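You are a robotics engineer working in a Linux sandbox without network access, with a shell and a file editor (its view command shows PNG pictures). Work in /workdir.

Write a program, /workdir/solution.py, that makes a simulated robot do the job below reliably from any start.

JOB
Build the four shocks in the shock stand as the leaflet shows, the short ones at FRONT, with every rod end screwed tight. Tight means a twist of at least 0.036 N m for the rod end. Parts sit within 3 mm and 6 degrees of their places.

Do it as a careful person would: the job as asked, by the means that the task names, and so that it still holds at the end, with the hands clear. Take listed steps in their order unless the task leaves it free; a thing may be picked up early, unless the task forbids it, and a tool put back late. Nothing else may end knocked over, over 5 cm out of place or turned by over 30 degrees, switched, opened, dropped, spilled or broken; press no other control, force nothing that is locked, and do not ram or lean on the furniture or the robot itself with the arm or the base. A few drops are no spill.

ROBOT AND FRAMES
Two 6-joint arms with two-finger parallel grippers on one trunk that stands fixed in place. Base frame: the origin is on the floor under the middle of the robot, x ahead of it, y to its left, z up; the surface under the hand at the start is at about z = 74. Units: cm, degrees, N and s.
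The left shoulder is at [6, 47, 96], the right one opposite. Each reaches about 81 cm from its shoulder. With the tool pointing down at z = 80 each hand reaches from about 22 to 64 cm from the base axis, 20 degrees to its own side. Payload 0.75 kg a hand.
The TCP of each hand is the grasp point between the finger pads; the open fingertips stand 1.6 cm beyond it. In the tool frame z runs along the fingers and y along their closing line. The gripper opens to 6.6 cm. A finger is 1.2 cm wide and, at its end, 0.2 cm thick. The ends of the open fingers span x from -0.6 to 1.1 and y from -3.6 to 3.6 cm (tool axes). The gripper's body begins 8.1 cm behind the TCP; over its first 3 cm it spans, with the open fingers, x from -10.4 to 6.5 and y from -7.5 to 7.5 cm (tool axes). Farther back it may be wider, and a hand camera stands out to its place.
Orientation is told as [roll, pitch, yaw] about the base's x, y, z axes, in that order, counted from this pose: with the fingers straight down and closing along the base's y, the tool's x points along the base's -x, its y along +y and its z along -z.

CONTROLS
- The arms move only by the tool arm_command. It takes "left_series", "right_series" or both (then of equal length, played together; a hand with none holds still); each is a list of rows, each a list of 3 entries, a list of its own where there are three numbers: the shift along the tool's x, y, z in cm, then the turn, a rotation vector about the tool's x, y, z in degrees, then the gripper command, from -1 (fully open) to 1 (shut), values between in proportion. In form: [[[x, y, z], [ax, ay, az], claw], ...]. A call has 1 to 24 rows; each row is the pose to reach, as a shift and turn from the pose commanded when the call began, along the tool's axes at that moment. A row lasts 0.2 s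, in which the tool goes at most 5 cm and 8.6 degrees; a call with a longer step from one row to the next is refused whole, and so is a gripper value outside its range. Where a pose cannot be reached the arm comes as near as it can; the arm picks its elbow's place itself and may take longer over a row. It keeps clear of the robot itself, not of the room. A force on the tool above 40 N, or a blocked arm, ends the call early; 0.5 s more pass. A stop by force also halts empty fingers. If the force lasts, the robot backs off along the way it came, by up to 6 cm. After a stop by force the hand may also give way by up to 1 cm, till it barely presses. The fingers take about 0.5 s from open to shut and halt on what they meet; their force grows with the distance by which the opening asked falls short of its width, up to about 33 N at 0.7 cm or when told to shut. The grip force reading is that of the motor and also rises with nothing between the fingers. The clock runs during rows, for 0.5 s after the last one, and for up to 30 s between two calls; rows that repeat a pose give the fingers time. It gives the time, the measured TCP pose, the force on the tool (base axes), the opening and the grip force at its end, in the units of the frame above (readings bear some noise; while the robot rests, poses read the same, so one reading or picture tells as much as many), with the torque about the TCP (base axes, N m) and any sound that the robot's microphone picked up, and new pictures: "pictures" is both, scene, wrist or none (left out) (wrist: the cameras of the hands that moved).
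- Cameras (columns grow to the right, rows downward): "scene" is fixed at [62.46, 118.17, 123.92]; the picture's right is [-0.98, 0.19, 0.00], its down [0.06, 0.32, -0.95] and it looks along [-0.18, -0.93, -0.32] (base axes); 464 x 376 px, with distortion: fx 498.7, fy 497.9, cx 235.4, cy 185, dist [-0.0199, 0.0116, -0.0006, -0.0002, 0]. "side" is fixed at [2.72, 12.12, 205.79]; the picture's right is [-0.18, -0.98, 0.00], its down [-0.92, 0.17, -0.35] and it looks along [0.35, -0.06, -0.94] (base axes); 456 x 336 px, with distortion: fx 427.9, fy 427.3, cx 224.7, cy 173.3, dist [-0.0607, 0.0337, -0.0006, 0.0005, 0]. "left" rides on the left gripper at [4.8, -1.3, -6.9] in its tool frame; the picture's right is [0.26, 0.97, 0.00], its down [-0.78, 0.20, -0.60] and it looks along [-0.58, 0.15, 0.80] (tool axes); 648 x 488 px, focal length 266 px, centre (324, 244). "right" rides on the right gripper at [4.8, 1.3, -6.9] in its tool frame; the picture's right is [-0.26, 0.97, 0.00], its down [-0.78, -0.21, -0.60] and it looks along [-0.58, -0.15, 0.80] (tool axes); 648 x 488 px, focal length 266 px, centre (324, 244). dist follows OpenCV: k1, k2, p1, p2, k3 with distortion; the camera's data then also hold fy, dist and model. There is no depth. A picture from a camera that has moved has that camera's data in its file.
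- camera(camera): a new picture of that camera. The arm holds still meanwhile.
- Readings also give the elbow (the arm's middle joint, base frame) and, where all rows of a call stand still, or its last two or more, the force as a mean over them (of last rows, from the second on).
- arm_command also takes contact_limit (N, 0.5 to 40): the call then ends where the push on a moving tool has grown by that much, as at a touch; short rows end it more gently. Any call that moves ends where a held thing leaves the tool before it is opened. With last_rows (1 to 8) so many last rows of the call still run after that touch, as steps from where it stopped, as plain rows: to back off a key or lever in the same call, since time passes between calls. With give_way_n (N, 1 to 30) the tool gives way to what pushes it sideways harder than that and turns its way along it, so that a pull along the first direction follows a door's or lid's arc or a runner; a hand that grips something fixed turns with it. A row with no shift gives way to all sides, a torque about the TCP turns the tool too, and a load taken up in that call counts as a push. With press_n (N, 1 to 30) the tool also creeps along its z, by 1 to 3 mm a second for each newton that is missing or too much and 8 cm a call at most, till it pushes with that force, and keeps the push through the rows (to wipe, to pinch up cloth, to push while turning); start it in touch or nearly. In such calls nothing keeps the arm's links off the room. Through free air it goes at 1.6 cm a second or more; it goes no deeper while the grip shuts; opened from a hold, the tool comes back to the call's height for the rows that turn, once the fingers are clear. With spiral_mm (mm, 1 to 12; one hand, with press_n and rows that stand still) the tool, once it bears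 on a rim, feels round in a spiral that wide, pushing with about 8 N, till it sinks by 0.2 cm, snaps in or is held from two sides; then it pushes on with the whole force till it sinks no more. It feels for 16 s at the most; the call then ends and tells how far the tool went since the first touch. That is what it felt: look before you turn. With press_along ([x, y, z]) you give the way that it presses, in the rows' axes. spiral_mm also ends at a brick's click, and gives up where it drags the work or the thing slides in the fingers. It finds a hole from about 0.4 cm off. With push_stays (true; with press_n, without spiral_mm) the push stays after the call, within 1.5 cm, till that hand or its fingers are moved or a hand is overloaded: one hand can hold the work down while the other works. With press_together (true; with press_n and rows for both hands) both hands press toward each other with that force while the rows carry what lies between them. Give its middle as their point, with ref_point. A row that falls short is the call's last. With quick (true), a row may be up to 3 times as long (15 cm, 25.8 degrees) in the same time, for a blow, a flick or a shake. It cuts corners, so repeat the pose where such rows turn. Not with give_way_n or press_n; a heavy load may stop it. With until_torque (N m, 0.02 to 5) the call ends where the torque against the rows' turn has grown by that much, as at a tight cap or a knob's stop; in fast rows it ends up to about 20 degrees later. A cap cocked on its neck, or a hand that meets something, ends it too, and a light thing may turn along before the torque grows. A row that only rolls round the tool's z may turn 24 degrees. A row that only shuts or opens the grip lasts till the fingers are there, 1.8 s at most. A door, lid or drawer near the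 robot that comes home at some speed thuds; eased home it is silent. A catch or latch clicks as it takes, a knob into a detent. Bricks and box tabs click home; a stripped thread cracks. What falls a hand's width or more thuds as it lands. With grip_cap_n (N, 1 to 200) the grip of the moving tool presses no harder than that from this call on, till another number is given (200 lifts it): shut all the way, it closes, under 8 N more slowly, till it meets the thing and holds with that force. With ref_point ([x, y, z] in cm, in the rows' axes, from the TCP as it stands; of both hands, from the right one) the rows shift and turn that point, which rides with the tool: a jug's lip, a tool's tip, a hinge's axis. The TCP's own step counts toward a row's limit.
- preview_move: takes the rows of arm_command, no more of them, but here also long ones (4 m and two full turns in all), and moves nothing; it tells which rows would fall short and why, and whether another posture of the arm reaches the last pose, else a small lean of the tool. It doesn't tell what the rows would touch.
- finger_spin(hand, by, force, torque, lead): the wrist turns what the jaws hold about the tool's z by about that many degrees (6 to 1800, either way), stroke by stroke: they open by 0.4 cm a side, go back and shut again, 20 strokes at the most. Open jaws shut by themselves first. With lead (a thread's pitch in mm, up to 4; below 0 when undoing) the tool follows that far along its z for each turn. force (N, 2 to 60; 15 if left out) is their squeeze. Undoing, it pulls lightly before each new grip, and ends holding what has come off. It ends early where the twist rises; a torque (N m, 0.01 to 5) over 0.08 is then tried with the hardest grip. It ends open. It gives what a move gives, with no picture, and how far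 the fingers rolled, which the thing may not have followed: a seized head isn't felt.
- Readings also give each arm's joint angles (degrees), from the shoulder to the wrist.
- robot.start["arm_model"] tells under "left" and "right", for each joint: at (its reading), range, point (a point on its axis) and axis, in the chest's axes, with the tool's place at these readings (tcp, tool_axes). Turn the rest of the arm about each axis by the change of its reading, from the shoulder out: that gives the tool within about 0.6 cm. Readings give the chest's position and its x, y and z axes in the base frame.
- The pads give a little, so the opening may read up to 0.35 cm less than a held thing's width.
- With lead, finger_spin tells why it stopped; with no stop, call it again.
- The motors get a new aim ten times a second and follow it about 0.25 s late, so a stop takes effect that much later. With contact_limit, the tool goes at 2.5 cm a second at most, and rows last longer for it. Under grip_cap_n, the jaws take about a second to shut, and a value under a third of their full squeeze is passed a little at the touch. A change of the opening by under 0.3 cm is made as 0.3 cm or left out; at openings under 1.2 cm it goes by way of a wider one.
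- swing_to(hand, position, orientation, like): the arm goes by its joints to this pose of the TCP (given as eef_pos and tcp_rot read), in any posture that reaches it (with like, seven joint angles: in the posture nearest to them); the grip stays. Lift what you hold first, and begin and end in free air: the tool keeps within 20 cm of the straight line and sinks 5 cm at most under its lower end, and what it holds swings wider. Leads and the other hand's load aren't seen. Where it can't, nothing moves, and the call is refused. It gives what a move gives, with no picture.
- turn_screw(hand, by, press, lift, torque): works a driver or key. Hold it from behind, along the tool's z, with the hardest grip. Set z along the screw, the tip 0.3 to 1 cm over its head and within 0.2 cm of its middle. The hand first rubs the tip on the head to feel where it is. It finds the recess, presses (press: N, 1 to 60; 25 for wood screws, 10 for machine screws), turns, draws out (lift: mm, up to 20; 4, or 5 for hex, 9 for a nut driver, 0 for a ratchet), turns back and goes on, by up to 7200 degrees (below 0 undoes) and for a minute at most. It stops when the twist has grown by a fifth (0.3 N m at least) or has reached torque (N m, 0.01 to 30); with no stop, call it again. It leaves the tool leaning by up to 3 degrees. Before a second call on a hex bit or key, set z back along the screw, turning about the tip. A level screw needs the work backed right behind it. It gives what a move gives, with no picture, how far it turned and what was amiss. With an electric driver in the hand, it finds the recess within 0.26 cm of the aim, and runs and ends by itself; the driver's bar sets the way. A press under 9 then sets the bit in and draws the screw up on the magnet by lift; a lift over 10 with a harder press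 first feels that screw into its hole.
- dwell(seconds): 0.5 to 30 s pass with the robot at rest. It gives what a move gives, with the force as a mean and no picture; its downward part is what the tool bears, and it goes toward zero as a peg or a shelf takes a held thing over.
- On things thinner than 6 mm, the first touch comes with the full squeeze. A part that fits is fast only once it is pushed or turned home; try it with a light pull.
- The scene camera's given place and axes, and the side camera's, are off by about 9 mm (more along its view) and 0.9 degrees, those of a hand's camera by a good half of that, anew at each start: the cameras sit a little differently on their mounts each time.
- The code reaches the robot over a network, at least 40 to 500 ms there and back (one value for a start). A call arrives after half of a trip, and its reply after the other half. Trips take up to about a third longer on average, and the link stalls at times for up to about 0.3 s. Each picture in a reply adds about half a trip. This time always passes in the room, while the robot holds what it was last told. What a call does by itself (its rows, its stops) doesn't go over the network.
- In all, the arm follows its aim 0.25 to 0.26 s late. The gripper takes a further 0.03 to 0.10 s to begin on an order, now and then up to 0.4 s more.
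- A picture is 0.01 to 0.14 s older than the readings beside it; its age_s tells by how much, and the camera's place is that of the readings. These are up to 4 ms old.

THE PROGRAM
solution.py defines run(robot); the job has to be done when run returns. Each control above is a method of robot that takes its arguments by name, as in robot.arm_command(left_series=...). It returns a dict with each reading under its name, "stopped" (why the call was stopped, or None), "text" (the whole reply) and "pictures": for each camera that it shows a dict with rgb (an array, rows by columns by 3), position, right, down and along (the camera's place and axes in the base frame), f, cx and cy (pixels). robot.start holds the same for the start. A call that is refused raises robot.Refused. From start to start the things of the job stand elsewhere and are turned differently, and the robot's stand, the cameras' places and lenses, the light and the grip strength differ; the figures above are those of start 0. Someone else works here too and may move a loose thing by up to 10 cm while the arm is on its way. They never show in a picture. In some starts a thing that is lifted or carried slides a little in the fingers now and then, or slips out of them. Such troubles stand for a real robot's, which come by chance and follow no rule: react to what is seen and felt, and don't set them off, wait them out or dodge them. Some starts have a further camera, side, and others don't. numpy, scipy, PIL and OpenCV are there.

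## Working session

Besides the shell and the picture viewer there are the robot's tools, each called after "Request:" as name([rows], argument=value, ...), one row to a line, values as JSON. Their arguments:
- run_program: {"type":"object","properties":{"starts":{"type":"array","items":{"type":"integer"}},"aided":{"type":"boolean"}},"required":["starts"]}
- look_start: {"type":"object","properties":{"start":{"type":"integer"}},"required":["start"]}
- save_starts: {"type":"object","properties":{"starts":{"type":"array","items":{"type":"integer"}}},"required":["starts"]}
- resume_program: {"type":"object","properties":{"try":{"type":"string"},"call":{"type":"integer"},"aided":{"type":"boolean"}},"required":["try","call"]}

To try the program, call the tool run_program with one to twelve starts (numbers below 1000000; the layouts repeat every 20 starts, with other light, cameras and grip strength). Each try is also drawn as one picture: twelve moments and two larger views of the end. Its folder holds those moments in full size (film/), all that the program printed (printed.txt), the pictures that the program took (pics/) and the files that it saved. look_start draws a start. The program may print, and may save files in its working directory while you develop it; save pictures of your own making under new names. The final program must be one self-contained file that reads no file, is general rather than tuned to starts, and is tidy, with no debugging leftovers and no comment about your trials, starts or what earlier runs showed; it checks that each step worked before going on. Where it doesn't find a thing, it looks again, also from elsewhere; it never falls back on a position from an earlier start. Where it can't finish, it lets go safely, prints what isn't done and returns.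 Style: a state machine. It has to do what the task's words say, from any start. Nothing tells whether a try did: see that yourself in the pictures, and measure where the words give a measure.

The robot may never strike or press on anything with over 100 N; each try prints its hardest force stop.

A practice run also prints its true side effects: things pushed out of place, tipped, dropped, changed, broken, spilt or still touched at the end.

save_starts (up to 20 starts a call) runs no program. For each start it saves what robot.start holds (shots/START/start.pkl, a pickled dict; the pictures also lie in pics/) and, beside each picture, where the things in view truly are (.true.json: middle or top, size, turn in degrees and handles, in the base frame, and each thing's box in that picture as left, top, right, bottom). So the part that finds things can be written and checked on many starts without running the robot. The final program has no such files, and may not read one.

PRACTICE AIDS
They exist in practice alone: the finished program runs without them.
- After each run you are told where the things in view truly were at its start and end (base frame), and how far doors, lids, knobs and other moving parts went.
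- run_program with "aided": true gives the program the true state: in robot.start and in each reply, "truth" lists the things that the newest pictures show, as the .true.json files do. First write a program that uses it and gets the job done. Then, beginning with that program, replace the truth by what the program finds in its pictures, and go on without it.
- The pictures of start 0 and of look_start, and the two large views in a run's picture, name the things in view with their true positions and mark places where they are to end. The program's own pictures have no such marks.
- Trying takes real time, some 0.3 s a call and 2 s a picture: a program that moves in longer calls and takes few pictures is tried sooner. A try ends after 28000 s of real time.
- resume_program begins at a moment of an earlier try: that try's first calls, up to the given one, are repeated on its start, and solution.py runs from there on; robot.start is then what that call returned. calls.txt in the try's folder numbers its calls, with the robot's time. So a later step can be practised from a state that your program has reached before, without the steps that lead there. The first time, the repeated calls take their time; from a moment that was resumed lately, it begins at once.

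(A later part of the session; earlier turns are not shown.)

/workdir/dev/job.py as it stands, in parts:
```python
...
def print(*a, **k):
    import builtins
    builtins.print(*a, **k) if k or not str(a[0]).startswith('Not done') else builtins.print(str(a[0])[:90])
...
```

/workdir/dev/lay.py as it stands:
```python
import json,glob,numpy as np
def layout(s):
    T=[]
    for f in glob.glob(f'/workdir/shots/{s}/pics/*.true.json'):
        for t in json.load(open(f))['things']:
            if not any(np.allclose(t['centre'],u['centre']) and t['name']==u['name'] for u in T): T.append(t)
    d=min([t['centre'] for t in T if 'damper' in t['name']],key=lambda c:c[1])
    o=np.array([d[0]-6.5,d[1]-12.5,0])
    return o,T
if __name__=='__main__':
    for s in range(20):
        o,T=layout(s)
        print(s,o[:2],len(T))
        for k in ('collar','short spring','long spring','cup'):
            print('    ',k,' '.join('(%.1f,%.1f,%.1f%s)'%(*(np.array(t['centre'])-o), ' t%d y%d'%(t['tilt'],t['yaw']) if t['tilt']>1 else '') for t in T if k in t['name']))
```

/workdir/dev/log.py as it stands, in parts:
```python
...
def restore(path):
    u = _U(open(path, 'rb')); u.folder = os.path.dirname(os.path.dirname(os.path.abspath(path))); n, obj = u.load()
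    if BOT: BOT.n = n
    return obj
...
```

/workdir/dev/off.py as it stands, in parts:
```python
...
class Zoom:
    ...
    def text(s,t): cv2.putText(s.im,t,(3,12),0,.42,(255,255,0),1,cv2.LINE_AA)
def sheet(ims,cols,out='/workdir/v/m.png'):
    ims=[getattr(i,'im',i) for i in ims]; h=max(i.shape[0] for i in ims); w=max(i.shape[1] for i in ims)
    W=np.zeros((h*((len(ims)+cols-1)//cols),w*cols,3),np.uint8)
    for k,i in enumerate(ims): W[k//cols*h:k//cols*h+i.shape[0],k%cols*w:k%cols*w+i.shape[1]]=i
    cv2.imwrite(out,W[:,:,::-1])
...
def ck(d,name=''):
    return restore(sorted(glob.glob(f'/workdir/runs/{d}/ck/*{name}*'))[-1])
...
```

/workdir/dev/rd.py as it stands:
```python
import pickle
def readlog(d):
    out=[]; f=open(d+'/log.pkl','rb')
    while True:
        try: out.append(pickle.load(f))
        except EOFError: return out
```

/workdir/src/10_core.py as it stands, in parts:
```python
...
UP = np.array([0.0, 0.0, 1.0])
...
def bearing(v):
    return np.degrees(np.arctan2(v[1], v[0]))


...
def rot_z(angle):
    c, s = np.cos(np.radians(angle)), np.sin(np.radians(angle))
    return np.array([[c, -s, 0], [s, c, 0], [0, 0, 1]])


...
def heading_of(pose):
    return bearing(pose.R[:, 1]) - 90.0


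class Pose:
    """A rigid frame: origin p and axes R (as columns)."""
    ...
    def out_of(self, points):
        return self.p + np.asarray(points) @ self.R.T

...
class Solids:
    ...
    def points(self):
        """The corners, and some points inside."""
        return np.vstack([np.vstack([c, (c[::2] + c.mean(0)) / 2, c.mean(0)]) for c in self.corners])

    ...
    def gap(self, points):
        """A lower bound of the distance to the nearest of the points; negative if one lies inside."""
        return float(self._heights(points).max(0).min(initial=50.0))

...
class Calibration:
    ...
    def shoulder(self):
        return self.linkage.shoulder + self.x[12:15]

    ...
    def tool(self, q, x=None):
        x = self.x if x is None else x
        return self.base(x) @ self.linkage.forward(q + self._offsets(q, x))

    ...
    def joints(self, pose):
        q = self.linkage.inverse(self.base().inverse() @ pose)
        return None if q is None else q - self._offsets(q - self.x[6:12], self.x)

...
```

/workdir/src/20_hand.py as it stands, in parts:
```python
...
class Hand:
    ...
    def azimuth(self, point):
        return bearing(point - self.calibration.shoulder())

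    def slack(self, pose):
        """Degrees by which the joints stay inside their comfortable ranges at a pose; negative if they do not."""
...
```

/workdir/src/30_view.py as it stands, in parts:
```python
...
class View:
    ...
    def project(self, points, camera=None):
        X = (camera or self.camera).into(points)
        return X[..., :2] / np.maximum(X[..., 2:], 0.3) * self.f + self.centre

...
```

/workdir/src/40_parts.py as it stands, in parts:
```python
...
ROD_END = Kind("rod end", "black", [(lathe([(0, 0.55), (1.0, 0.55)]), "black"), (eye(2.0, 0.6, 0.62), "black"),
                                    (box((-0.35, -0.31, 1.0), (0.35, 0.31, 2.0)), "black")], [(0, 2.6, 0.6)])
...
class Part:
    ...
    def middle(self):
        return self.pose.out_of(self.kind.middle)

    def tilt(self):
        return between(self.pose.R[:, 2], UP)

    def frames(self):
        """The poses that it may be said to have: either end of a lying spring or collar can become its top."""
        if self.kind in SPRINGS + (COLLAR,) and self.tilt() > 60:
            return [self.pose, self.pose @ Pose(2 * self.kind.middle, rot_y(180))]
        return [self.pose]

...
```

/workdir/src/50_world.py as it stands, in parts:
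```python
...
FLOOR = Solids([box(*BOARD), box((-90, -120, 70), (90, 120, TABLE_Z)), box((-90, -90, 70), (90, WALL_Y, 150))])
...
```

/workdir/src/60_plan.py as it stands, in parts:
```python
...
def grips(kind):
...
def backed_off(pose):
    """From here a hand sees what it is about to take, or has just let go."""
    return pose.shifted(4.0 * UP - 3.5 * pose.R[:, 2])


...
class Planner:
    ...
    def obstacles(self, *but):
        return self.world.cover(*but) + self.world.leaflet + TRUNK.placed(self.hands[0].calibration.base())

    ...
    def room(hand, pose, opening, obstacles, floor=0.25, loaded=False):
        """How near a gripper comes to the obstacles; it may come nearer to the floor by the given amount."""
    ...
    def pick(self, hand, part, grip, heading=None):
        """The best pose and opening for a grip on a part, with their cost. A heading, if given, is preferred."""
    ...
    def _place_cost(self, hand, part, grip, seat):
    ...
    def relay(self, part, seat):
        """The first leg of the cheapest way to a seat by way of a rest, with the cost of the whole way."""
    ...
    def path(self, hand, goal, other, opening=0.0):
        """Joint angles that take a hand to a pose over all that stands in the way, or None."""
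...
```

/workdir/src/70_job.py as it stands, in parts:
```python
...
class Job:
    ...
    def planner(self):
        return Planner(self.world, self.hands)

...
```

```bash
cd /workdir && for s in 61 66; do echo == $s; grep -n -E "DROP|SETBACK|loose|ROUTE" runs/019_start$s/log.txt | tail -n 32 | cut -c1-260; done
```

```text
== 61
1081:[687 1514]    loose ['rod end [ -8.74 -22.6   75.5 ] t90 y-105 s2.2'] TRUE []
1086:[689 1519]    loose ['rod end [ -8.74 -22.6   75.5 ] t90 y-105 s2.2'] TRUE []
1091:[691 1524]    loose ['rod end [ -8.74 -22.6   75.5 ] t90 y-105 s2.2'] TRUE []
1096:[693 1528]    loose ['rod end [ -8.74 -22.61  75.5 ] t90 y-105 s2.6'] TRUE []
1101:[696 1535]    loose ['rod end [ -8.74 -22.61  75.5 ] t90 y-105 s2.6'] TRUE []
1106:[698 1539]    loose ['rod end [ -8.74 -22.61  75.5 ] t90 y-105 s2.6'] TRUE []
1111:[700 1544]    loose ['rod end [ -8.74 -22.61  75.5 ] t90 y-105 s2.6'] TRUE []
1116:[703 1551]    loose ['rod end [ -8.74 -22.61  75.5 ] t90 y-105 s2.6'] TRUE []
1121:[705 1556]    loose ['rod end [ -8.74 -22.61  75.5 ] t90 y-105 s2.6'] TRUE []
1126:[707 1560]    loose ['rod end [ -8.74 -22.61  75.5 ] t90 y-105 s2.6'] TRUE []
1131:[710 1567]    loose ['rod end [ -8.74 -22.61  75.5 ] t90 y-105 s2.6'] TRUE []
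1136:[712 1573]    loose ['rod end [ -8.75 -22.62  75.5 ] t90 y-105 s1.7'] TRUE []
1141:[714 1578]    loose ['rod end [ -8.74 -22.6   75.5 ] t90 y-105 s1.7'] TRUE []
1146:[716 1582]    loose ['rod end [ -8.75 -22.57  75.5 ] t90 y-107 s1.9'] TRUE []
1151:[719 1590]    loose ['rod end [ -8.75 -22.57  75.5 ] t90 y-107 s1.9'] TRUE []
1156:[721 1595]    loose ['rod end [ -8.75 -22.57  75.5 ] t90 y-107 s1.9'] TRUE []
1161:[723 1600]    loose ['rod end [ -8.75 -22.57  75.5 ] t90 y-107 s1.9'] TRUE []
1166:[726 1607]    loose ['rod end [ -8.75 -22.57  75.5 ] t90 y-107 s1.9'] TRUE []
1171:[728 1612]    loose ['rod end [ -8.75 -22.57  75.5 ] t90 y-107 s1.9'] TRUE []
1176:[731 1620]    loose ['rod end [ -8.75 -22.57  75.5 ] t90 y-107 s1.9'] TRUE []
1181:[733 1626]    loose ['rod end [ -8.75 -22.57  75.5 ] t90 y-107 s1.9'] TRUE []
1186:[736 1634]    loose ['rod end [ -8.75 -22.57  75.5 ] t90 y-107 s1.9'] TRUE []
1190:[737 1639] SETBACK the right hand has no free way
1196:[739 1644]    loose ['rod end [ -8.75 -22.57  75.5 ] t90 y-107 s1.9', 'rod end [ 6.02 10.17 75.5 ] t90 y174 s0.5'] TRUE []
1201:[741 1649]    loose ['rod end [ -8.75 -22.57  75.5 ] t90 y-107 s1.9', 'rod end [ 6.02 10.17 75.5 ] t90 y174 s0.5'] TRUE []
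1206:[743 1654]    loose ['rod end [ -8.75 -22.57  75.5 ] t90 y-107 s1.9', 'rod end [ 6.02 10.17 75.5 ] t90 y174 s0.5'] TRUE []
1211:[746 1661]    loose ['rod end [ -8.75 -22.57  75.5 ] t90 y-107 s1.9', 'rod end [ 6.02 10.17 75.5 ] t90 y174 s0.5'] TRUE []
1216:[748 1667]    loose ['rod end [ -8.75 -22.57  75.5 ] t90 y-107 s1.9', 'rod end [ 6.02 10.17 75.5 ] t90 y174 s0.5'] TRUE []
1221:[750 1672]    loose ['rod end [ -8.75 -22.57  75.5 ] t90 y-107 s1.9', 'rod end [ 6.02 10.17 75.5 ] t90 y174 s0.5'] TRUE []
1226:[753 1679]    loose ['rod end [ -8.75 -22.57  75.5 ] t90 y-107 s1.9', 'rod end [ 6.02 10.17 75.5 ] t90 y174 s0.5'] TRUE []
1231:[755 1685]    loose ['rod end [ -8.75 -22.57  75.5 ] t90 y-107 s1.9', 'rod end [ 6.02 10.17 75.5 ] t90 y174 s0.5'] TRUE []
1234:[755 1685]    loose ['rod end [ -8.75 -22.57  75.5 ] t90 y-107 s1.9', 'rod end [ 6.02 10.17 75.5 ] t90 y174 s0.5'] TRUE []
== 66
1168:[738 1497]    loose ['rod end [ -5.76 -13.1   75.5 ] t90 y-172 s3.1'] TRUE ['long spring [-0.1 -7.3 82.9] y-50.0 t180', 'long spring [-0.1 -2.5 82.9] y-81.0 t180']
1173:[741 1505]    loose ['rod end [ -5.76 -13.1   75.5 ] t90 y-172 s3.1'] TRUE ['long spring [-0.1 -7.3 82.9] y-50.0 t180', 'long spring [-0.1 -2.5 82.9] y-81.0 t180']
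1178:[744 1513]    loose ['rod end [ -5.76 -13.1   75.5 ] t90 y-172 s3.1'] TRUE ['long spring [-0.1 -7.3 82.9] y-50.0 t180', 'long spring [-0.1 -2.5 82.9] y-81.0 t180']
1182:[745 1518] SETBACK the right hand has no free way
1188:[747 1522]    loose ['rod end [ -5.76 -13.1   75.5 ] t90 y-172 s3.1'] TRUE ['long spring [-0.1 -7.3 82.9] y-50.0 t180', 'long spring [-0.1 -2.5 82.9] y-81.0 t180']
1193:[749 1526]    loose ['rod end [ -5.76 -13.1   75.5 ] t90 y-172 s3.1'] TRUE ['long spring [-0.1 -7.3 82.9] y-50.0 t180', 'long spring [-0.1 -2.5 82.9] y-81.0 t180']
1198:[751 1530]    loose ['rod end [ -5.76 -13.1   75.5 ] t90 y-172 s3.1'] TRUE ['long spring [-0.1 -7.3 82.9] y-50.0 t180', 'long spring [-0.1 -2.5 82.9] y-81.0 t180']
1203:[753 1536]    loose ['rod end [ -5.76 -13.1   75.5 ] t90 y-172 s3.1'] TRUE ['long spring [-0.1 -7.3 82.9] y-50.0 t180', 'long spring [-0.1 -2.5 82.9] y-81.0 t180']
1208:[755 1540]    loose ['rod end [ -5.76 -13.1   75.5 ] t90 y-172 s3.1'] TRUE ['long spring [-0.1 -7.3 82.9] y-50.0 t180', 'long spring [-0.1 -2.5 82.9] y-81.0 t180']
1213:[757 1544]    loose ['rod end [ -5.76 -13.1   75.5 ] t90 y-172 s3.1'] TRUE ['long spring [-0.1 -7.3 82.9] y-50.0 t180', 'long spring [-0.1 -2.5 82.9] y-81.0 t180']
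1218:[759 1550]    loose ['rod end [ -5.76 -13.1   75.5 ] t90 y-172 s3.1'] TRUE ['long spring [-0.1 -7.3 82.9] y-50.0 t180', 'long spring [-0.1 -2.5 82.9] y-81.0 t180']
1223:[761 1556]    loose ['rod end [ -5.76 -13.1   75.5 ] t90 y-172 s3.1'] TRUE ['long spring [-0.1 -7.3 82.9] y-50.0 t180', 'long spring [-0.1 -2.5 82.9] y-81.0 t180']
1228:[763 1560]    loose ['rod end [ -5.76 -13.1   75.5 ] t90 y-172 s3.1'] TRUE ['long spring [-0.1 -7.3 82.9] y-50.0 t180', 'long spring [-0.1 -2.5 82.9] y-81.0 t180']
1233:[765 1564]    loose ['rod end [ -5.76 -13.1   75.5 ] t90 y-172 s3.1'] TRUE ['long spring [-0.1 -7.3 82.9] y-50.0 t180', 'long spring [-0.1 -2.5 82.9] y-81.0 t180']
1238:[768 1571]    loose ['rod end [ -5.76 -13.1   75.5 ] t90 y-172 s3.1'] TRUE ['long spring [-0.1 -7.3 82.9] y-50.0 t180', 'long spring [-0.1 -2.5 82.9] y-81.0 t180']
1243:[770 1576]    loose ['rod end [ -5.78 -13.08  75.5 ] t90 y-167 s3.1'] TRUE ['long spring [-0.1 -7.3 82.9] y-50.0 t180', 'long spring [-0.1 -2.5 82.9] y-81.0 t180']
1248:[772 1580]    loose ['rod end [ -5.78 -13.08  75.5 ] t90 y-167 s3.1'] TRUE ['long spring [-0.1 -7.3 82.9] y-50.0 t180', 'long spring [-0.1 -2.5 82.9] y-81.0 t180']
1253:[775 1588]    loose ['rod end [ -5.78 -13.08  75.5 ] t90 y-167 s3.1'] TRUE ['long spring [-0.1 -7.3 82.9] y-50.0 t180', 'long spring [-0.1 -2.5 82.9] y-81.0 t180']
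1258:[777 1593]    loose ['rod end [ -5.78 -13.08  75.5 ] t90 y-167 s3.1'] TRUE ['long spring [-0.1 -7.3 82.9] y-50.0 t180', 'long spring [-0.1 -2.5 82.9] y-81.0 t180']
1263:[779 1597]    loose ['rod end [ -5.73 -13.14  75.5 ] t90 y-180 s3.1'] TRUE ['long spring [-0.1 -7.3 82.9] y-50.0 t180', 'long spring [-0.1 -2.5 82.9] y-81.0 t180']
1268:[782 1604]    loose ['rod end [ -5.78 -13.09  75.5 ] t90 y-171 s3.1'] TRUE ['long spring [-0.1 -7.3 82.9] y-50.0 t180', 'long spring [-0.1 -2.5 82.9] y-81.0 t180']
1273:[784 1610]    loose ['rod end [ -5.78 -13.09  75.5 ] t90 y-171 s3.1'] TRUE ['long spring [-0.1 -7.3 82.9] y-50.0 t180', 'long spring [-0.1 -2.5 82.9] y-81.0 t180']
1278:[787 1618]    loose ['rod end [ -5.78 -13.09  75.5 ] t90 y-171 s3.1'] TRUE ['long spring [-0.1 -7.3 82.9] y-50.0 t180', 'long spring [-0.1 -2.5 82.9] y-81.0 t180']
1282:[788 1622] SETBACK the right hand has no free way
1286:[788 1622] SETBACK the right hand has no free way
1292:[790 1628]    loose ['rod end [ -5.78 -13.09  75.5 ] t90 y-171 s3.1'] TRUE ['long spring [-0.1 -7.3 82.9] y-50.0 t180', 'long spring [-0.1 -2.5 82.9] y-81.0 t180']
1297:[793 1636]    loose ['rod end [ -5.78 -13.09  75.5 ] t90 y-171 s3.1'] TRUE ['long spring [-0.1 -7.3 82.9] y-50.0 t180', 'long spring [-0.1 -2.5 82.9] y-81.0 t180']
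1302:[795 1640]    loose ['rod end [ -5.78 -13.09  75.5 ] t90 y-171 s3.1'] TRUE ['long spring [-0.1 -7.3 82.9] y-50.0 t180', 'long spring [-0.1 -2.5 82.9] y-81.0 t180']
1307:[797 1644]    loose ['rod end [ -5.78 -13.09  75.5 ] t90 y-171 s3.1'] TRUE ['long spring [-0.1 -7.3 82.9] y-50.0 t180', 'long spring [-0.1 -2.5 82.9] y-81.0 t180']
1312:[800 1652]    loose ['rod end [ -5.78 -13.09  75.5 ] t90 y-171 s3.1'] TRUE ['long spring [-0.1 -7.3 82.9] y-50.0 t180', 'long spring [-0.1 -2.5 82.9] y-81.0 t180']
1317:[802 1656]    loose ['rod end [ -5.78 -13.09  75.5 ] t90 y-171 s3.1'] TRUE ['long spring [-0.1 -7.3 82.9] y-50.0 t180', 'long spring [-0.1 -2.5 82.9] y-81.0 t180']
1320:[802 1656]    loose ['rod end [ -5.78 -13.09  75.5 ] t90 y-171 s3.1'] TRUE ['long spring [-0.1 -7.3 82.9] y-50.0 t180', 'long spring [-0.1 -2.5 82.9] y-81.0 t180']
```

```bash
cd /workdir && cat > dev/t_drop.py <<'E'
exec(open('/workdir/dev/off.py').read())
exec(open('/workdir/dev/fake.py').read())
for d in ('019_start61','019_start66'):
    job,o=ck(d,'searched'); pl=job.planner()
    print(d,[ (p.kind.name,p.middle(),round(p.tilt())) for p in job.world.loose],[s.name for s in job.steps[-1] if s not in job.filled], [h.calibration.shoulder() for h in job.hands])
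    part=job.world.loose[0]; seat=[s for s in job.steps[-1] if s not in job.filled][0]
    print('axis',part.pose.R[:,2],'y',part.pose.R[:,1])
    for h in job.hands:
        ok=[]
        for g in grips(ROD_END):
            c,pose,op=pl.pick(h,part,g)
            if pose is not None: ok.append((round(np.degrees(np.arctan2(-g.tool.R[2,0],-g.tool.R[2,2]))),g.width,round(c,1),round(pl._place_cost(h,part,g,seat),1)))
        print(h.side,ok)
    t=time.time(); r=pl.relay(part,seat); print('relay',r.cost,time.time()-t)
E
cat dev/fake.py | head -40; python3 dev/t_drop.py
```

```text
# a stand-in robot for typos: goes where told, shows the newest logged picture of that hand
class Fake:
    class Refused(Exception): pass
    def __init__(s,d,n):
        s.d=d; s.L=readlog(d); s.n=n; s.t=0; s.truth=None; s.txt=sys.stdout; s.n0=n; s.width=1.03
    def reply(s,h,q,claw):
        r=dict(h.reply); P=h.linkage.forward(q); R=P.R@TOOL_DOWN
        r[h.side+'_joint angles']=list(np.insert(q,2,0)); r[h.side+'_eef_pos']=list(P.p); r[h.side+'_tcp_rot']=[bearing([R[2,2],R[2,1]]),-np.degrees(np.arcsin(R[2,0])),bearing(R[:2,0])]
        r[h.side+'_opening']=max((1-claw)*3.3,s.width); r['stopped']=None; r['text']=''; return r
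    def arm_command(s,**k):
        side=[x for x in k if 'series' in x][0][:-7]; h=[h for h in s.job.hands if h.side==side][0]; row=k[side+'_series'][-1]
        q=h.linkage.inverse(h.aim@Pose(row[0],turn(row[1]))); s.n+=1; return s.reply(h,q+h.sag_and_drag(q)[0],row[2])
    def swing_to(s,hand,**k):
        h=[h for h in s.job.hands if h.side==hand][0]; return s.reply(h,h.q,h.claw)
    def camera(s,camera):
        h=[h for h in s.job.hands if h.side==camera][0]; s.n+=1
        n=min((n for n,name,kw,r in s.L if name=='camera' and kw['camera']==camera),key=lambda n:abs(n-s.n0))
        p=dict(s.L[n][3]['pictures'][camera]); p['rgb']=img(s.d,n,camera); c=h.linkage.forward(h.q)@h.calibration.mount
        p['position'],p['right'],p['down'],p['along']=c.p,*c.R.T; return {'pictures':{camera:p}}
def faked(d,name):
    global BOT
    d='/workdir/runs/'+d; BOT=Fake(d,int(name[:4])); job,_=restore(d+'/ck/'+name); BOT.job=job
    for a,b in zip(sum(job.steps,[]),sum(leaflet_steps(),[])): a.__dict__.update(b.__dict__)
    return job
019_start61 [('rod end', array([ -8.75, -22.57,  75.5 ]), 90), ('rod end', array([ 6.02, 10.17, 75.5 ]), 90)] ['the rod end of shock 4'] [array([-38.96,  48.81,  96.13]), array([-38.81, -45.44,  96.04])]
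axis [-0.3  -0.96 -0.  ] y [-0. -0.  1.]
left []
right []
relay 100.0 0.11887073516845703
019_start66 [('rod end', array([ -5.78, -13.09,  75.5 ]), 90)] ['the rod end of shock 1'] [array([-43.53,  63.79,  96.28]), array([-43.84, -30.06,  96.05])]
axis [-0.99 -0.16 -0.  ] y [-0. -0.  1.]
left []
right []
relay 100.0 0.1202852725982666
```

```bash
cd /workdir && cat > dev/t_drop.py <<'E'
exec(open('/workdir/dev/off.py').read())
for d in ('019_start61','019_start66'):
    job,o=ck(d,'searched'); pl=job.planner()
    part=job.world.loose[0]
    for h in job.hands[1:]:
        for g in sorted(grips(ROD_END),key=lambda g:g.tool.R[2,0]):
            if g.width<1: continue
            lean=round(np.degrees(np.arctan2(-g.tool.R[2,0],-g.tool.R[2,2])))
            if lean%10: continue
            for frame,spin in product(part.frames(),g.spins):
                spin += bearing(frame.R[2])
                pose = Pose(frame.p, frame.R @ rot_z(spin)) @ g.tool
                if abs(pose.R[2,1])<.1 and pose.R[2,2]<-.45:
                    ob=pl.obstacles(part)
                    print(lean,'hd %.0f az %.0f'%(heading_of(pose),h.azimuth(pose.p)),'slack %.1f %.1f'%(h.slack(pose),h.slack(backed_off(pose))),'room %.2f %.2f floor %.2f'%(pl.room(h,pose,2.1,ob),pl.room(h,backed_off(pose),2.1,ob),FLOOR.gap(pose.out_of(h.gripper.points(2.1)))), h.calibration.joints(pose))
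print(h.linkage.limits)
E
python3 dev/t_drop.py
```

```text
80 hd -107 az 37 slack 12.3 24.8 room 0.27 7.72 floor 0.02 [ 34.06  24.02 121.78  12.1   26.25 128.76]
70 hd -107 az 37 slack 5.1 16.2 room 0.23 7.52 floor -0.02 [ 30.4   23.1  127.22  41.48  19.14  97.33]
60 hd -107 az 37 slack 7.1 12.8 room 0.16 7.19 floor -0.09 [ 26.01  23.93 132.18  81.55  21.06  53.93]
50 hd -107 az 37 slack 5.8 17.7 room 0.13 6.81 floor -0.12 [ 21.47  26.89 135.74 104.18  31.18  26.99]
40 hd -107 az 36 slack -2.9 13.0 room -0.35 5.90 floor -0.60 [ 17.1   31.81 137.66 112.9   44.1   13.03]
30 hd -107 az 36 slack -5.4 6.1 room -1.54 3.10 floor -1.79 [ 13.27  38.17 137.86 115.43  57.37   4.62]
-30 hd 73 az 37 slack -5.4 6.3 room 0.09 5.26 floor -0.16 [  13.86   36.99  137.96  115.42   56.83 -174.27]
-40 hd 73 az 37 slack -2.6 13.6 room 0.18 6.43 floor -0.07 [  17.8    30.86  137.47  112.58   43.5  -165.57]
-50 hd 73 az 37 slack 6.7 17.4 room 0.13 6.81 floor -0.12 [  22.21   26.25  135.26  103.26   30.66 -151.1 ]
-60 hd 73 az 37 slack 6.9 13.0 room 0.16 7.19 floor -0.09 [  26.74   23.65  131.47   79.65   20.89 -123.31]
-70 hd 73 az 37 slack 5.5 16.6 room 0.23 7.52 floor -0.02 [ 31.08  23.16 126.31  39.81  19.53 -80.26]
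-80 hd 73 az 37 slack 12.9 25.3 room 0.27 7.70 floor 0.02 [ 34.67  24.36 120.72  11.62  26.86 -50.13]
80 hd -171 az 24 slack 11.2 9.8 room 0.27 3.92 floor 0.02 [  24.8    27.37  114.55   -2.52   27.94 -159.83]
70 hd -171 az 24 slack 0.2 11.4 room 0.23 4.38 floor -0.02 [  26.32   25.43  121.75  -20.51   14.21 -141.1 ]
60 hd -171 az 24 slack -4.7 -0.9 room 0.16 5.12 floor -0.09 [  28.22   25.13  128.68 -101.85    9.32  -58.38]
50 hd -171 az 24 slack -31.1 -5.4 room 0.13 4.96 floor -0.12 [  30.28   27.11  134.17 -141.11   23.03  -17.17]
40 hd -171 az 24 slack -38.9 -28.9 room -0.36 2.63 floor -0.61 [  32.4    31.41  137.9  -148.93   39.99   -6.73]
30 hd -171 az 24 slack -40.8 -34.9 room -1.53 -1.19 floor -1.78 [  34.38   37.65  139.6  -150.77   57.15   -1.59]
-30 hd 9 az 24 slack -40.7 -34.7 room 0.10 -0.73 floor -0.15 [  34.07   36.45  139.48 -150.71   55.96  177.72]
-40 hd 9 az 24 slack -38.6 -28.0 room 0.18 3.15 floor -0.07 [  32.05   30.53  137.42 -148.56   38.76  172.34]
-50 hd 9 az 24 slack -29.8 -2.2 room 0.13 4.96 floor -0.12 [  29.94   26.61  133.38 -139.83   21.94  161.09]
-60 hd 9 az 24 slack -5.0 -0.3 room 0.16 5.12 floor -0.09 [ 27.9   25.02 127.64 -95.73   8.96 115.12]
-70 hd 9 az 24 slack 1.1 12.2 room 0.23 4.54 floor -0.02 [ 26.04  25.67 120.52 -18.83  15.06  36.91]
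-80 hd 9 az 24 slack 14.8 26.2 room 0.27 3.57 floor 0.02 [ 24.55  27.89 113.17  -2.3   28.78  19.69]
[[-175.  175.]
 [-104.   70.]
 [   2.  178.]
 [-175.  175.]
 [-105.  126.]
 [-175.  175.]]
```

```bash
cd /workdir && awk '/== run_down/{f=1} f' runs/019_start64/log.txt | grep -E "==|eye|STROKES|TIGHT|TRUE|SETBACK|move . [0-9]{2}" | cut -c1-230 | head -90
```

```text
[454 985] == run_down
[455 991]    move l 14 to [ -5.89  53.83 104.01] miss [-0.18 -0.05  0.06] dq [ 0.09 -0.4   0.33 -0.   -0.    0.2 ] F [-3.0, -0.4, -1.5] T [-0.07, -0.04, -0.05] op 6.59 0.1 
[457 999]    move r 27 to [-0.29  2.46 91.2 ] miss [-0.11  0.08  0.12] dq [ 0.03  0.01 -0.25  0.3   0.29 -0.11] F [-9.0, -10.2, -3.1] T [0.06, -0.08, 0.01] op 2.18 0.0 
[471 1072]    move r 288 to [-0.29  2.46 87.72] miss [-0.15 -0.05 -0.31] dq [ 0.08  0.16  0.29 -0.01 -0.03 -0.02] F [-4.3, -4.3, -1.4] T [0.09, -0.01, 0.01] op 2.26 0.1 
[471 1072] STROKES right span 240 step 23 real 224
[471 1072] == tighten
[472 1072]    eye -89.3 sup 0.76 [ 0.02 -0.04 -0.14] hd -192.2 ['short damper [ 0.   2.4 81.2] y-94.0 t0']
[473 1074]    move r 32 to [ 0.09  2.11 87.7 ] miss [-0.43  0.48 -0.12] dq [   0.58    0.59   -0.91    0.19    0.58 -224.88] F [5.2, 4.7, -0.4] T [-0.06, 0.0, -0.03] op 1.25 33.0 
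[476 1078]    eye 89.9 sup 0.78 [ 0.05  0.03 -0.14] hd -191.8 ['short damper [ 0.   2.4 81.2] y-95.0 t0']
[477 1081]    move r 32 to [ 0.09  2.11 87.7 ] miss [-0.38  0.34 -0.25] dq [   0.57   -0.05    0.57   -0.18   -0.62 -231.21] F [11.8, 12.6, 3.1] T [-0.12, 0.14, -0.07] op 1.17 33.1 
[479 1083]    eye -89.1 sup 0.77 [ 0.05  0.   -0.11] hd -192.1 ['short damper [ 0.   2.4 81.2] y-97.0 t0']
[480 1085]    move r 32 to [ 0.09  2.11 87.7 ] miss [-0.36  0.4   0.1 ] dq [   0.54   -0.11    0.01   -0.02   -0.12 -231.34] F [9.8, 10.7, 3.1] T [-0.16, 0.12, -0.08] op 1.21 32.5 
[483 1089]    eye -89.6 sup 0.77 [ 0.04 -0.   -0.15] hd -191.8 ['short damper [ 0.   2.4 81.2] y-96.0 t0']
[484 1092]    move r 32 to [ 0.09  2.11 87.7 ] miss [-0.33  0.39 -0.21] dq [   0.55    0.37   -0.31   -0.1    -0.   -229.04] F [10.7, 11.8, 3.5] T [-0.06, 0.11, -0.06] op 1.21 32.8 
[486 1093]    eye 30.1 sup 0.75 [ 0.05 -0.03 -0.1 ] hd -192.0 ['short damper [ 0.   2.4 81.2] y-97.0 t0']
[487 1096]    move r 32 to [ 0.09  2.11 87.7 ] miss [-0.49  0.32 -0.1 ] dq [   0.56    0.19   -0.17    0.04    0.38 -232.12] F [2.7, 3.4, -0.4] T [-0.01, -0.09, -0.11] op 1.17 33.2 
[490 1099]    eye 29.9 sup 0.73 [ 0.1  -0.04  0.06] hd -192.2 ['short damper [ 0.   2.4 81.2] y-96.0 t0']
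[491 1102]    move r 32 to [ 0.09  2.11 87.7 ] miss [-0.39  0.4  -0.21] dq [   0.56    0.12    0.17    0.02   -0.35 -232.04] F [10.9, 10.2, 3.8] T [-0.11, 0.1, -0.1] op 1.17 32.9 
[493 1104]    eye -89.8 sup 0.78 [ 0.09 -0.01  0.02] hd -191.6 ['short damper [ 0.   2.4 81.2] y-97.0 t0']
[494 1106]    move r 32 to [ 0.09  2.11 87.7 ] miss [-0.4   0.38 -0.08] dq [   0.57    0.2    -0.23   -0.05    0.14 -232.61] F [7.2, 6.4, 1.2] T [-0.06, 0.04, -0.13] op 1.17 33.0 
[496 1108]    eye 89.1 sup 0.76 [ 0.04  0.01 -0.11] hd -191.9 ['short damper [ 0.   2.4 81.2] y-97.0 t0']
[497 1111]    move r 32 to [ 0.09  2.11 87.7 ] miss [-0.4   0.38 -0.18] dq [   0.56    0.51   -0.62   -0.01    0.45 -231.3 ] F [5.1, 6.3, 1.1] T [-0.11, 0.0, -0.07] op 1.17 32.3 
[501 1116]    eye -89.4 sup 0.82 [ 0.05  0.03 -0.11] hd -191.8 ['short damper [ 0.   2.4 81.2] y-96.0 t0']
[502 1119]    move r 32 to [ 0.09  2.11 87.7 ] miss [-0.4   0.39  0.01] dq [   0.57   -0.33    0.61   -0.     -0.61 -231.42] F [10.8, 11.6, 3.6] T [-0.16, 0.1, -0.03] op 1.17 32.6 
[504 1120]    eye 89.9 sup 0.80 [ 0.04  0.01 -0.13] hd -192.3 ['short damper [ 0.   2.4 81.2] y-97.0 t0']
[505 1123]    move r 32 to [ 0.09  2.11 87.7 ] miss [-0.39  0.38 -0.01] dq [   0.56    0.08   -0.13   -0.03    0.07 -231.1 ] F [5.1, 5.8, 0.9] T [0.03, -0.02, -0.08] op 1.17 33.2 
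[508 1126]    eye -60.5 sup 0.74 [ 0.06  0.   -0.08] hd -192.0 ['short damper [ 0.   2.4 81.2] y-97.0 t0']
[509 1129]    move r 32 to [ 0.09  2.11 87.7 ] miss [-0.44  0.33 -0.17] dq [   0.56    0.19   -0.03   -0.02    0.1  -231.31] F [8.4, 7.0, 1.9] T [-0.1, 0.13, -0.03] op 1.17 33.5 
[513 1134]    eye -90.0 sup 0.74 [ 0.04 -0.03 -0.13] hd -192.1 ['short damper [ 0.   2.4 81.2] y-97.0 t0']
[514 1137]    move r 32 to [ 0.09  2.11 87.7 ] miss [-0.4   0.4  -0.06] dq [   0.57    0.24   -0.35   -0.      0.21 -230.69] F [2.3, 2.8, -0.9] T [0.04, -0.06, -0.06] op 1.17 33.2 
[516 1139]    eye -60.3 sup 0.75 [ 0.07 -0.03 -0.06] hd -192.1 ['short damper [ 0.   2.4 81.2] y-97.0 t0']
[517 1142]    move r 32 to [ 0.09  2.11 87.7 ] miss [-0.35  0.41 -0.07] dq [   0.54    0.38   -0.59   -0.01    0.32 -226.4 ] F [9.5, 9.7, 3.6] T [-0.17, 0.08, 0.02] op 1.17 33.3 
[521 1146]    eye 30.1 sup 0.74 [ 0.04 -0.01 -0.13] hd -192.3 ['short damper [ 0.   2.4 81.2] y-96.0 t0']
[522 1149]    move r 32 to [ 0.09  2.11 87.7 ] miss [-0.45  0.39 -0.33] dq [   0.6     0.47   -0.25   -0.      0.11 -231.98] F [9.1, 10.5, 3.1] T [-0.18, 0.06, -0.04] op 1.17 33.0 
[524 1151]    eye 89.0 sup 0.72 [ 0.04 -0.01 -0.12] hd -192.0 ['short damper [ 0.   2.4 81.2] y-97.0 t0']
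[525 1154]    move r 32 to [ 0.09  2.11 87.7 ] miss [-0.48  0.34 -0.17] dq [   0.55    0.2    -0.05    0.1     0.17 -232.1 ] F [1.5, 2.6, 0.3] T [0.0, -0.01, -0.07] op 1.17 32.7 
[529 1159]    eye 60.2 sup 0.66 [ 0.03 -0.02 -0.2 ] hd -192.3 ['short damper [ 0.   2.4 81.2] y-97.0 t0']
[530 1168]    move r 32 to [ 0.09  2.11 87.7 ] miss [ 0.32  0.26 -0.55] dq [ -0.03   1.47  -1.75  -0.06   0.16 -87.8 ] F [7.1, 7.4, 1.6] T [-0.13, 0.14, 0.05] op 1.09 32.7 
[532 1171]    eye -60.3 sup 0.78 [ 0.02 -0.03 -0.16] hd -192.2 ['short damper [ 0.   2.4 81.2] y-96.0 t0']
[533 1176]    move r 32 to [ 0.09  2.11 87.7 ] miss [ 0.03  0.63 -0.09] dq [   0.44    1.39   -2.48   -0.11    0.82 -159.78] F [7.5, 6.4, 2.8] T [-0.12, 0.0, 0.0] op 1.05 33.1 
[537 1182]    eye -60.6 sup 0.71 [ 0.03 -0.05 -0.17] hd -192.2 ['short damper [ 0.   2.4 81.2] y-97.0 t0']
[537 1182] == centre
[538 1186]    move r 11 to [ 0.12  2.12 87.7 ] miss [-0.11 -0.05 -0.38] dq [ 0.06  0.21  0.33 -0.04 -0.16 -0.4 ] F [0.8, 1.5, -0.5] T [0.0, 0.0, 0.02] op 2.15 0.1 
[541 1190]    eye 89.9 sup 0.75 [-0.01  0.03 -0.11] hd -62.0 ['short damper [ 0.   2.4 81.2] y-97.0 t0']
[544 1194]    eye 89.9 sup 0.74 [-0.07  0.01 -0.08] hd -54.8 ['short damper [-0.1  2.3 81.2] y-89.0 t0']
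[547 1198]    eye -58.9 sup 0.74 [-0.05  0.01 -0.06] hd -54.6 ['short damper [-0.1  2.3 81.2] y-89.0 t0']
[547 1198] TIGHT 1 [-0.05  0.01 -0.06] sup 0.74
[548 1198]    TRUE ['[ 0.   7.2 81.2] y-90.0 t0', '[-0.1  2.3 81.2] y-89.0 t0', '[ 0.  -2.4 82. ] y-88.0 t0', '[-0.1 -7.3 82. ] y-89.0 t0']
[548 1198] == choose
[548 1198] == approach
[551 1210]    move r 33 to [-11.64 -27.95  85.28] miss [0.08 0.11 0.07] dq [ 0.03 -0.04 -0.1   0.29 -0.08 -0.08] F [-0.2, 1.8, 1.3] T [0.02, 0.1, 0.01] op 2.18 0.0 
[552 1210] == pick
[556 1219] == carry
[558 1226]    move r 25 to [ 0.13 -2.28 92.06] miss [-0.05 -0.15 -0.07] dq [-0.04  0.01  0.08 -0.1   0.3   0.11] F [-4.2, -4.2, -2.3] T [0.02, -0.07, 0.04] op 0.59 33.0 
[560 1232]    move l 18 to [-6.42  7.34 98.04] miss [-0.17 -0.19  0.02] dq [ 0.27  0.1  -0.24 -0.3   0.24  0.29] F [-1.9, 0.9, -1.4] T [-0.01, -0.01, 0.0] op 6.59 0.0 
[561 1232] == insert
[569 1244] == release
[571 1248] == check
[573 1248] == choose
[573 1248] == run_down
[574 1254]    move l 18 to [ -5.88  53.83 104.01] miss [-0.18  0.    0.03] dq [ 0.  -0.4  0.4 -0.  -0.1  0.4] F [-2.6, -0.5, -3.0] T [0.04, -0.09, 0.09] op 6.59 0.0 
[576 1262]    move r 26 to [-0.29 -2.32 92.75] miss [ 0.04 -0.08 -0.09] dq [-0.11 -0.01  0.2   0.06 -0.16 -0.37] F [2.6, 2.9, -0.6] T [-0.03, -0.05, -0.02] op 2.18 0.1 
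[590 1336]    move r 288 to [-0.29 -2.32 89.27] miss [ 0.02  0.02 -0.09] dq [ 0.01  0.08  0.03 -0.04 -0.16  0.03] F [4.5, 3.3, -0.8] T [0.03, -0.08, 0.0] op 2.22 0.0 
[590 1336] STROKES right span 240 step 23 real 227
[590 1336] == tighten
[591 1336]    eye -56.6 sup 0.78 [ 0.03 -0.02 -0.07] hd -195.8 ['long damper [ 0.  -2.4 82. ] y-97.0 t0']
[592 1340]    move r 32 to [ 0.07 -2.69 89.25] miss [-0.26  0.61 -0.06] dq [   0.62    0.66   -1.09    0.12    0.48 -210.47] F [4.8, 5.1, 3.5] T [-0.27, 0.17, -0.01] op 1.05 33.2 
[595 1343]    eye -30.3 sup 0.75 [ 0.04  0.   -0.06] hd -195.8 ['long damper [ 0.  -2.4 82. ] y-97.0 t0']
[596 1349]    move r 32 to [ 0.07 -2.69 89.25] miss [-0.03  0.64 -0.11] dq [   0.51    1.04   -1.69   -0.      0.59 -162.1 ] F [2.6, 3.8, 1.8] T [-0.15, 0.06, -0.04] op 1.05 32.7 
[600 1354]    eye -89.3 sup 0.71 [ 0.03 -0.01 -0.1 ] hd -195.5 ['long damper [ 0.  -2.4 82. ] y-95.0 t0']
[602 1369]    move r 32 to [ 0.07 -2.69 89.25] miss [ 0.01  0.03 -0.32] dq [ 0.01  0.2   0.25  0.   -0.48 -1.02] F [9.0, 8.2, 2.9] T [-0.13, 0.02, 0.38] op 1.05 32.7 
[603 1373]    move r 11 to [-0.29 -2.32 89.25] miss [-0.16 -0.07 -0.42] dq [ 0.15  0.28  0.31 -0.23 -0.03  0.15] F [-2.3, -2.3, -1.2] T [-0.01, -0.12, -0.05] op 2.15 0.0 
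[605 1374]    eye -30.3 sup 0.76 [ 0.09 -0.07  0.06] hd -195.7 ['long damper [ 0.  -2.4 82. ] y-94.0 t0']
[606 1379]    move r 32 to [ 0.07 -2.69 89.25] miss [-0.19  0.68 -0.2 ] dq [   0.6     0.81   -1.09    0.17    0.16 -186.2 ] F [3.6, 4.2, 1.4] T [-0.17, 0.03, 0.03] op 1.09 33.1 
[610 1384]    eye -32.1 sup 0.77 [ 0.06 -0.08  0.04] hd -195.5 ['long damper [ 0.  -2.4 82. ] y-97.0 t0']
[610 1384] == centre
[613 1388]    eye -60.1 sup 0.77 [ 0.06 -0.1   0.11] hd -210.5 ['long damper [ 0.  -2.4 82. ] y-97.0 t0']
[616 1393]    eye -30.0 sup 0.75 [ 0.02 -0.13  0.11] hd -203.0 ['long damper [-0.1 -2.5 82. ] y-90.0 t0']
[619 1396]    eye -31.1 sup 0.88 [ 0.   -0.12  0.16] hd -202.8 ['long damper [-0.1 -2.5 82. ] y-90.0 t0']
[621 1404]    move r 20 to [-2.64 -5.99 99.4 ] miss [0.12 0.13 0.15] dq [-0.04  0.06 -0.24  0.18 -0.21 -0.17] F [2.0, 1.8, -0.1] T [0.05, -0.02, -0.01] op 6.55 0.1 
[622 1404]    eye -31.7 sup 0.90 [-0.07 -0.04 -0.16] hd 44.2 ['long damper [-0.1 -2.5 82. ] y-90.0 t0']
[622 1404] TIGHT 2 [-0.07 -0.04 -0.16] sup 0.90
[623 1404]    TRUE ['[ 0.   7.2 81.2] y-90.0 t0', '[-0.1  2.3 81.2] y-89.0 t0', '[-0.1 -2.5 82. ] y-90.0 t0', '[-0.1 -7.3 82. ] y-89.0 t0']
[623 1404] == choose
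[623 1404] == approach
[624 1410]    move r 13 to [-11.5  -23.46  85.28] miss [ 0.01  0.05 -0.05] dq [ 0.11  0.14 -0.06 -0.05 -0.08  0.15] F [1.5, 0.5, -1.4] T [0.05, -0.11, 0.03] op 2.15 0.0 
[625 1410] == pick
[629 1418] == carry
[631 1425]    move r 23 to [ 0.15 -7.07 92.15] miss [-0.08  0.05 -0.05] dq [ 0.02  0.01  0.09  0.22 -0.05 -0.09] F [0.4, 1.1, 0.1] T [-0.11, 0.07, -0.03] op 0.59 32.9 
[633 1431]    move l 18 to [-6.08  2.98 98.06] miss [ 0.01 -0.09  0.18] dq [ 0.03  0.02 -0.38  0.09  0.34  0.08] F [-1.1, 4.2, -1.3] T [-0.1, -0.08, -0.04] op 6.59 0.0 
```

```bash
cd /workdir && cat > dev/t_eye.py <<'E'
exec(open('/workdir/dev/off.py').read())
d=sys.argv[1]; fs=sorted(glob.glob(f'/workdir/runs/{d}/ck/*_eye.pkl'))[int(sys.argv[2]):int(sys.argv[3])]
ims=[]
for f in fs:
    part,views,cover=restore(f); v=views[-1]
    c=np.rint(v.project(part.pose.out_of(UP*1.5))).astype(int); half=60
    c=np.clip(c,half,v.size-half)
    z=Zoom(np.clip(v.rgb*v.gain,0,255),(c[0]-half,c[1]-half,c[0]+half,c[1]+half),2,.5); z.text(os.path.basename(f)[:4]+' hd%.0f'%heading_of(v.hand.calibration.tool(v.q))); ims.append(z)
sheet(ims,6)
E
python3 dev/t_eye.py 019_start64 0 30
```

```text
(no output)
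```

View /workdir/v/m.png

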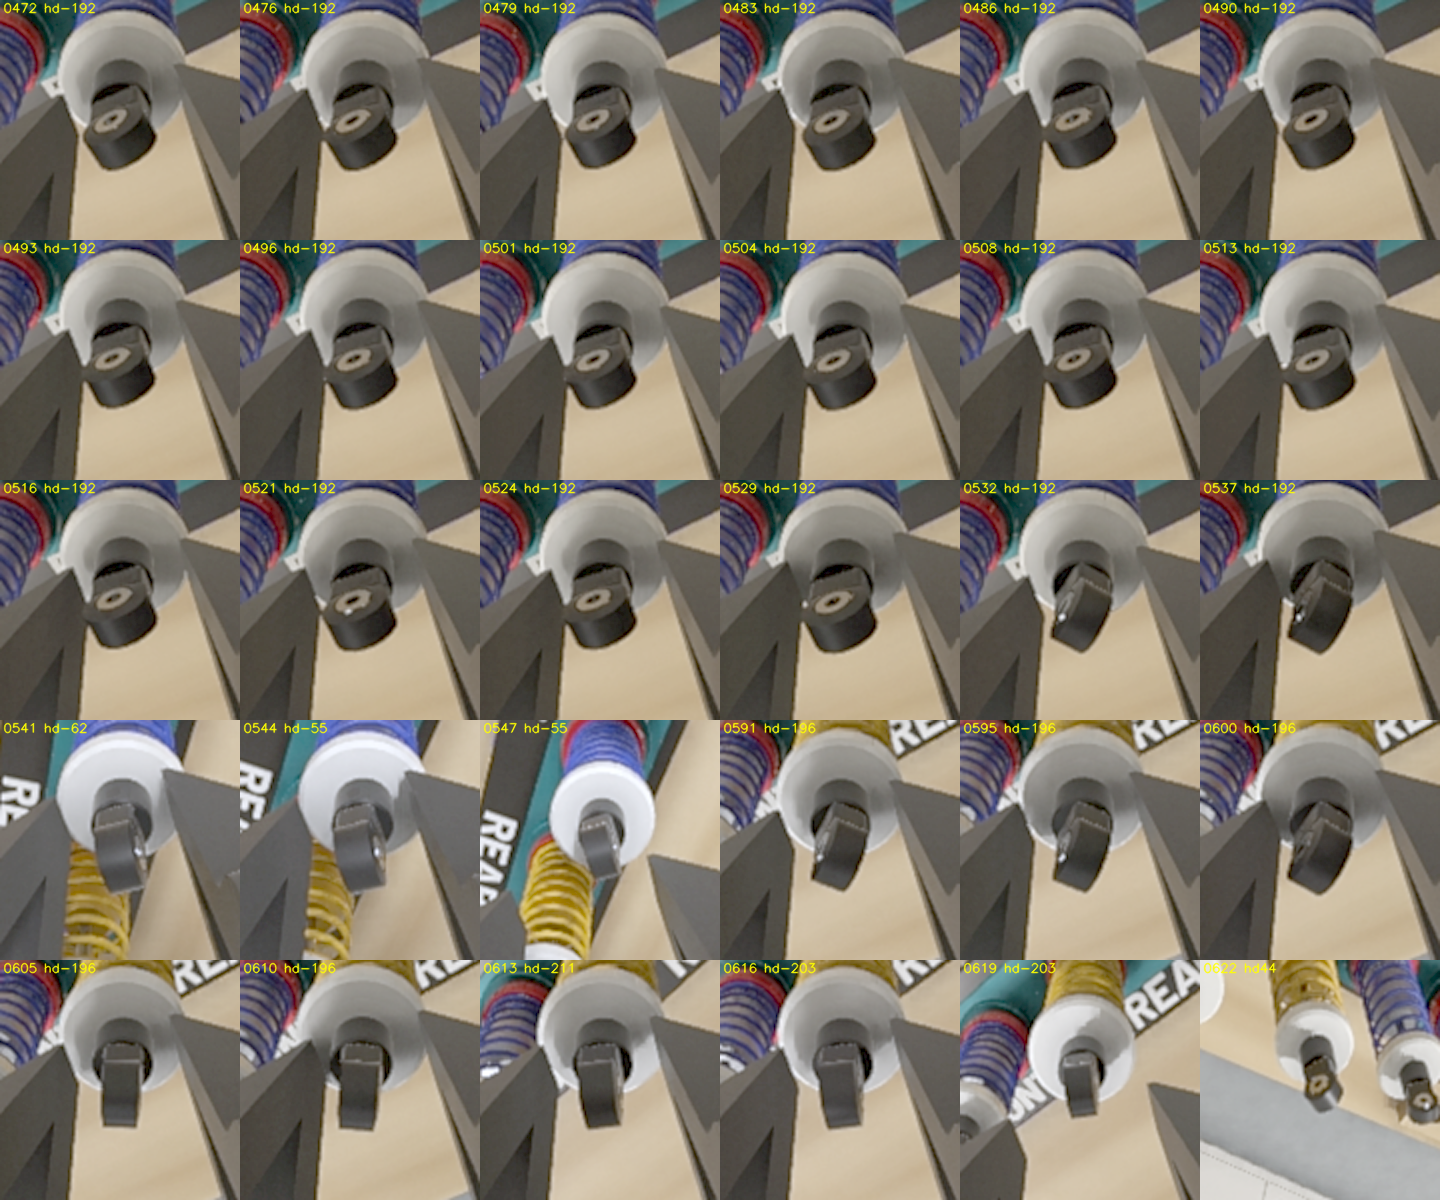

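```bash
cd /workdir && python3 dev/t_eye.py 019_start67 0 36; for s in 61 66 67 64; do echo "== $s"; grep -E "== (tighten|centre)|SETBACK|move . [0-9]+ .*op 1\.[0-9]+ [23]|move . [0-9]+ .*op 0.[6-9][0-9]* [23]" runs/019_start$s/log.txt | awk '/== tighten/{f=1; printf "\nT:"} /== centre/{f=0} f&&/move/{n=split($0,a,/[][]/); m=split(a[8],q," "); k=split(a[12],t,","); printf " (%d %s %s)", q[m], t[3], $(NF-1)} /SETBACK/{printf " SB"}' ; echo; done | cut -c1-420
```

```text
== 61
 SB SB
T: (0  0.19 1.1) (0  0.21 1.1)
T: (0  0.09 1.04)
T: (0  0.27 1.18) SB
== 66
 SB SB
T: (-183  0.01 1.04) SB
T: (-171  0.0 1.05) SB
T: (-202  -0.04 1.04) (0  0.12 1.09) (-155  -0.08 1.09) SB SB SB SB
== 67
 SB SB
T: (-88  0.05 1.05) (-135  -0.01 1.04) (-88  -0.04 1.05)
T: (-222  -0.02 1.04) (-219  0.02 1.04) SB
T: (-167  -0.12 1.05) (-157  -0.07 1.05) SB SB
T: (10  -0.02 1.08)
== 64
 SB SB SB SB
T: (-224  -0.03 1.25) (-231  -0.07 1.17) (-231  -0.08 1.21) (-229  -0.06 1.21) (-232  -0.11 1.17) (-232  -0.1 1.17) (-232  -0.13 1.17) (-231  -0.07 1.17) (-231  -0.03 1.17) (-231  -0.08 1.17) (-231  -0.03 1.17) (-230  -0.06 1.17) (-226  0.02 1.17) (-231  -0.04 1.17) (-232  -0.07 1.17) (-87  0.05 1.09) (-159  0.0 1.05)
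T: (-210  -0.01 1.05) (-162  -0.04 1.05) (-1  0.38 1.05) (-186  0.03 1.09)
T: (-161  -0.04 1.05)
T: (59  0.0 1.01) (0  0.07 1.05)
```

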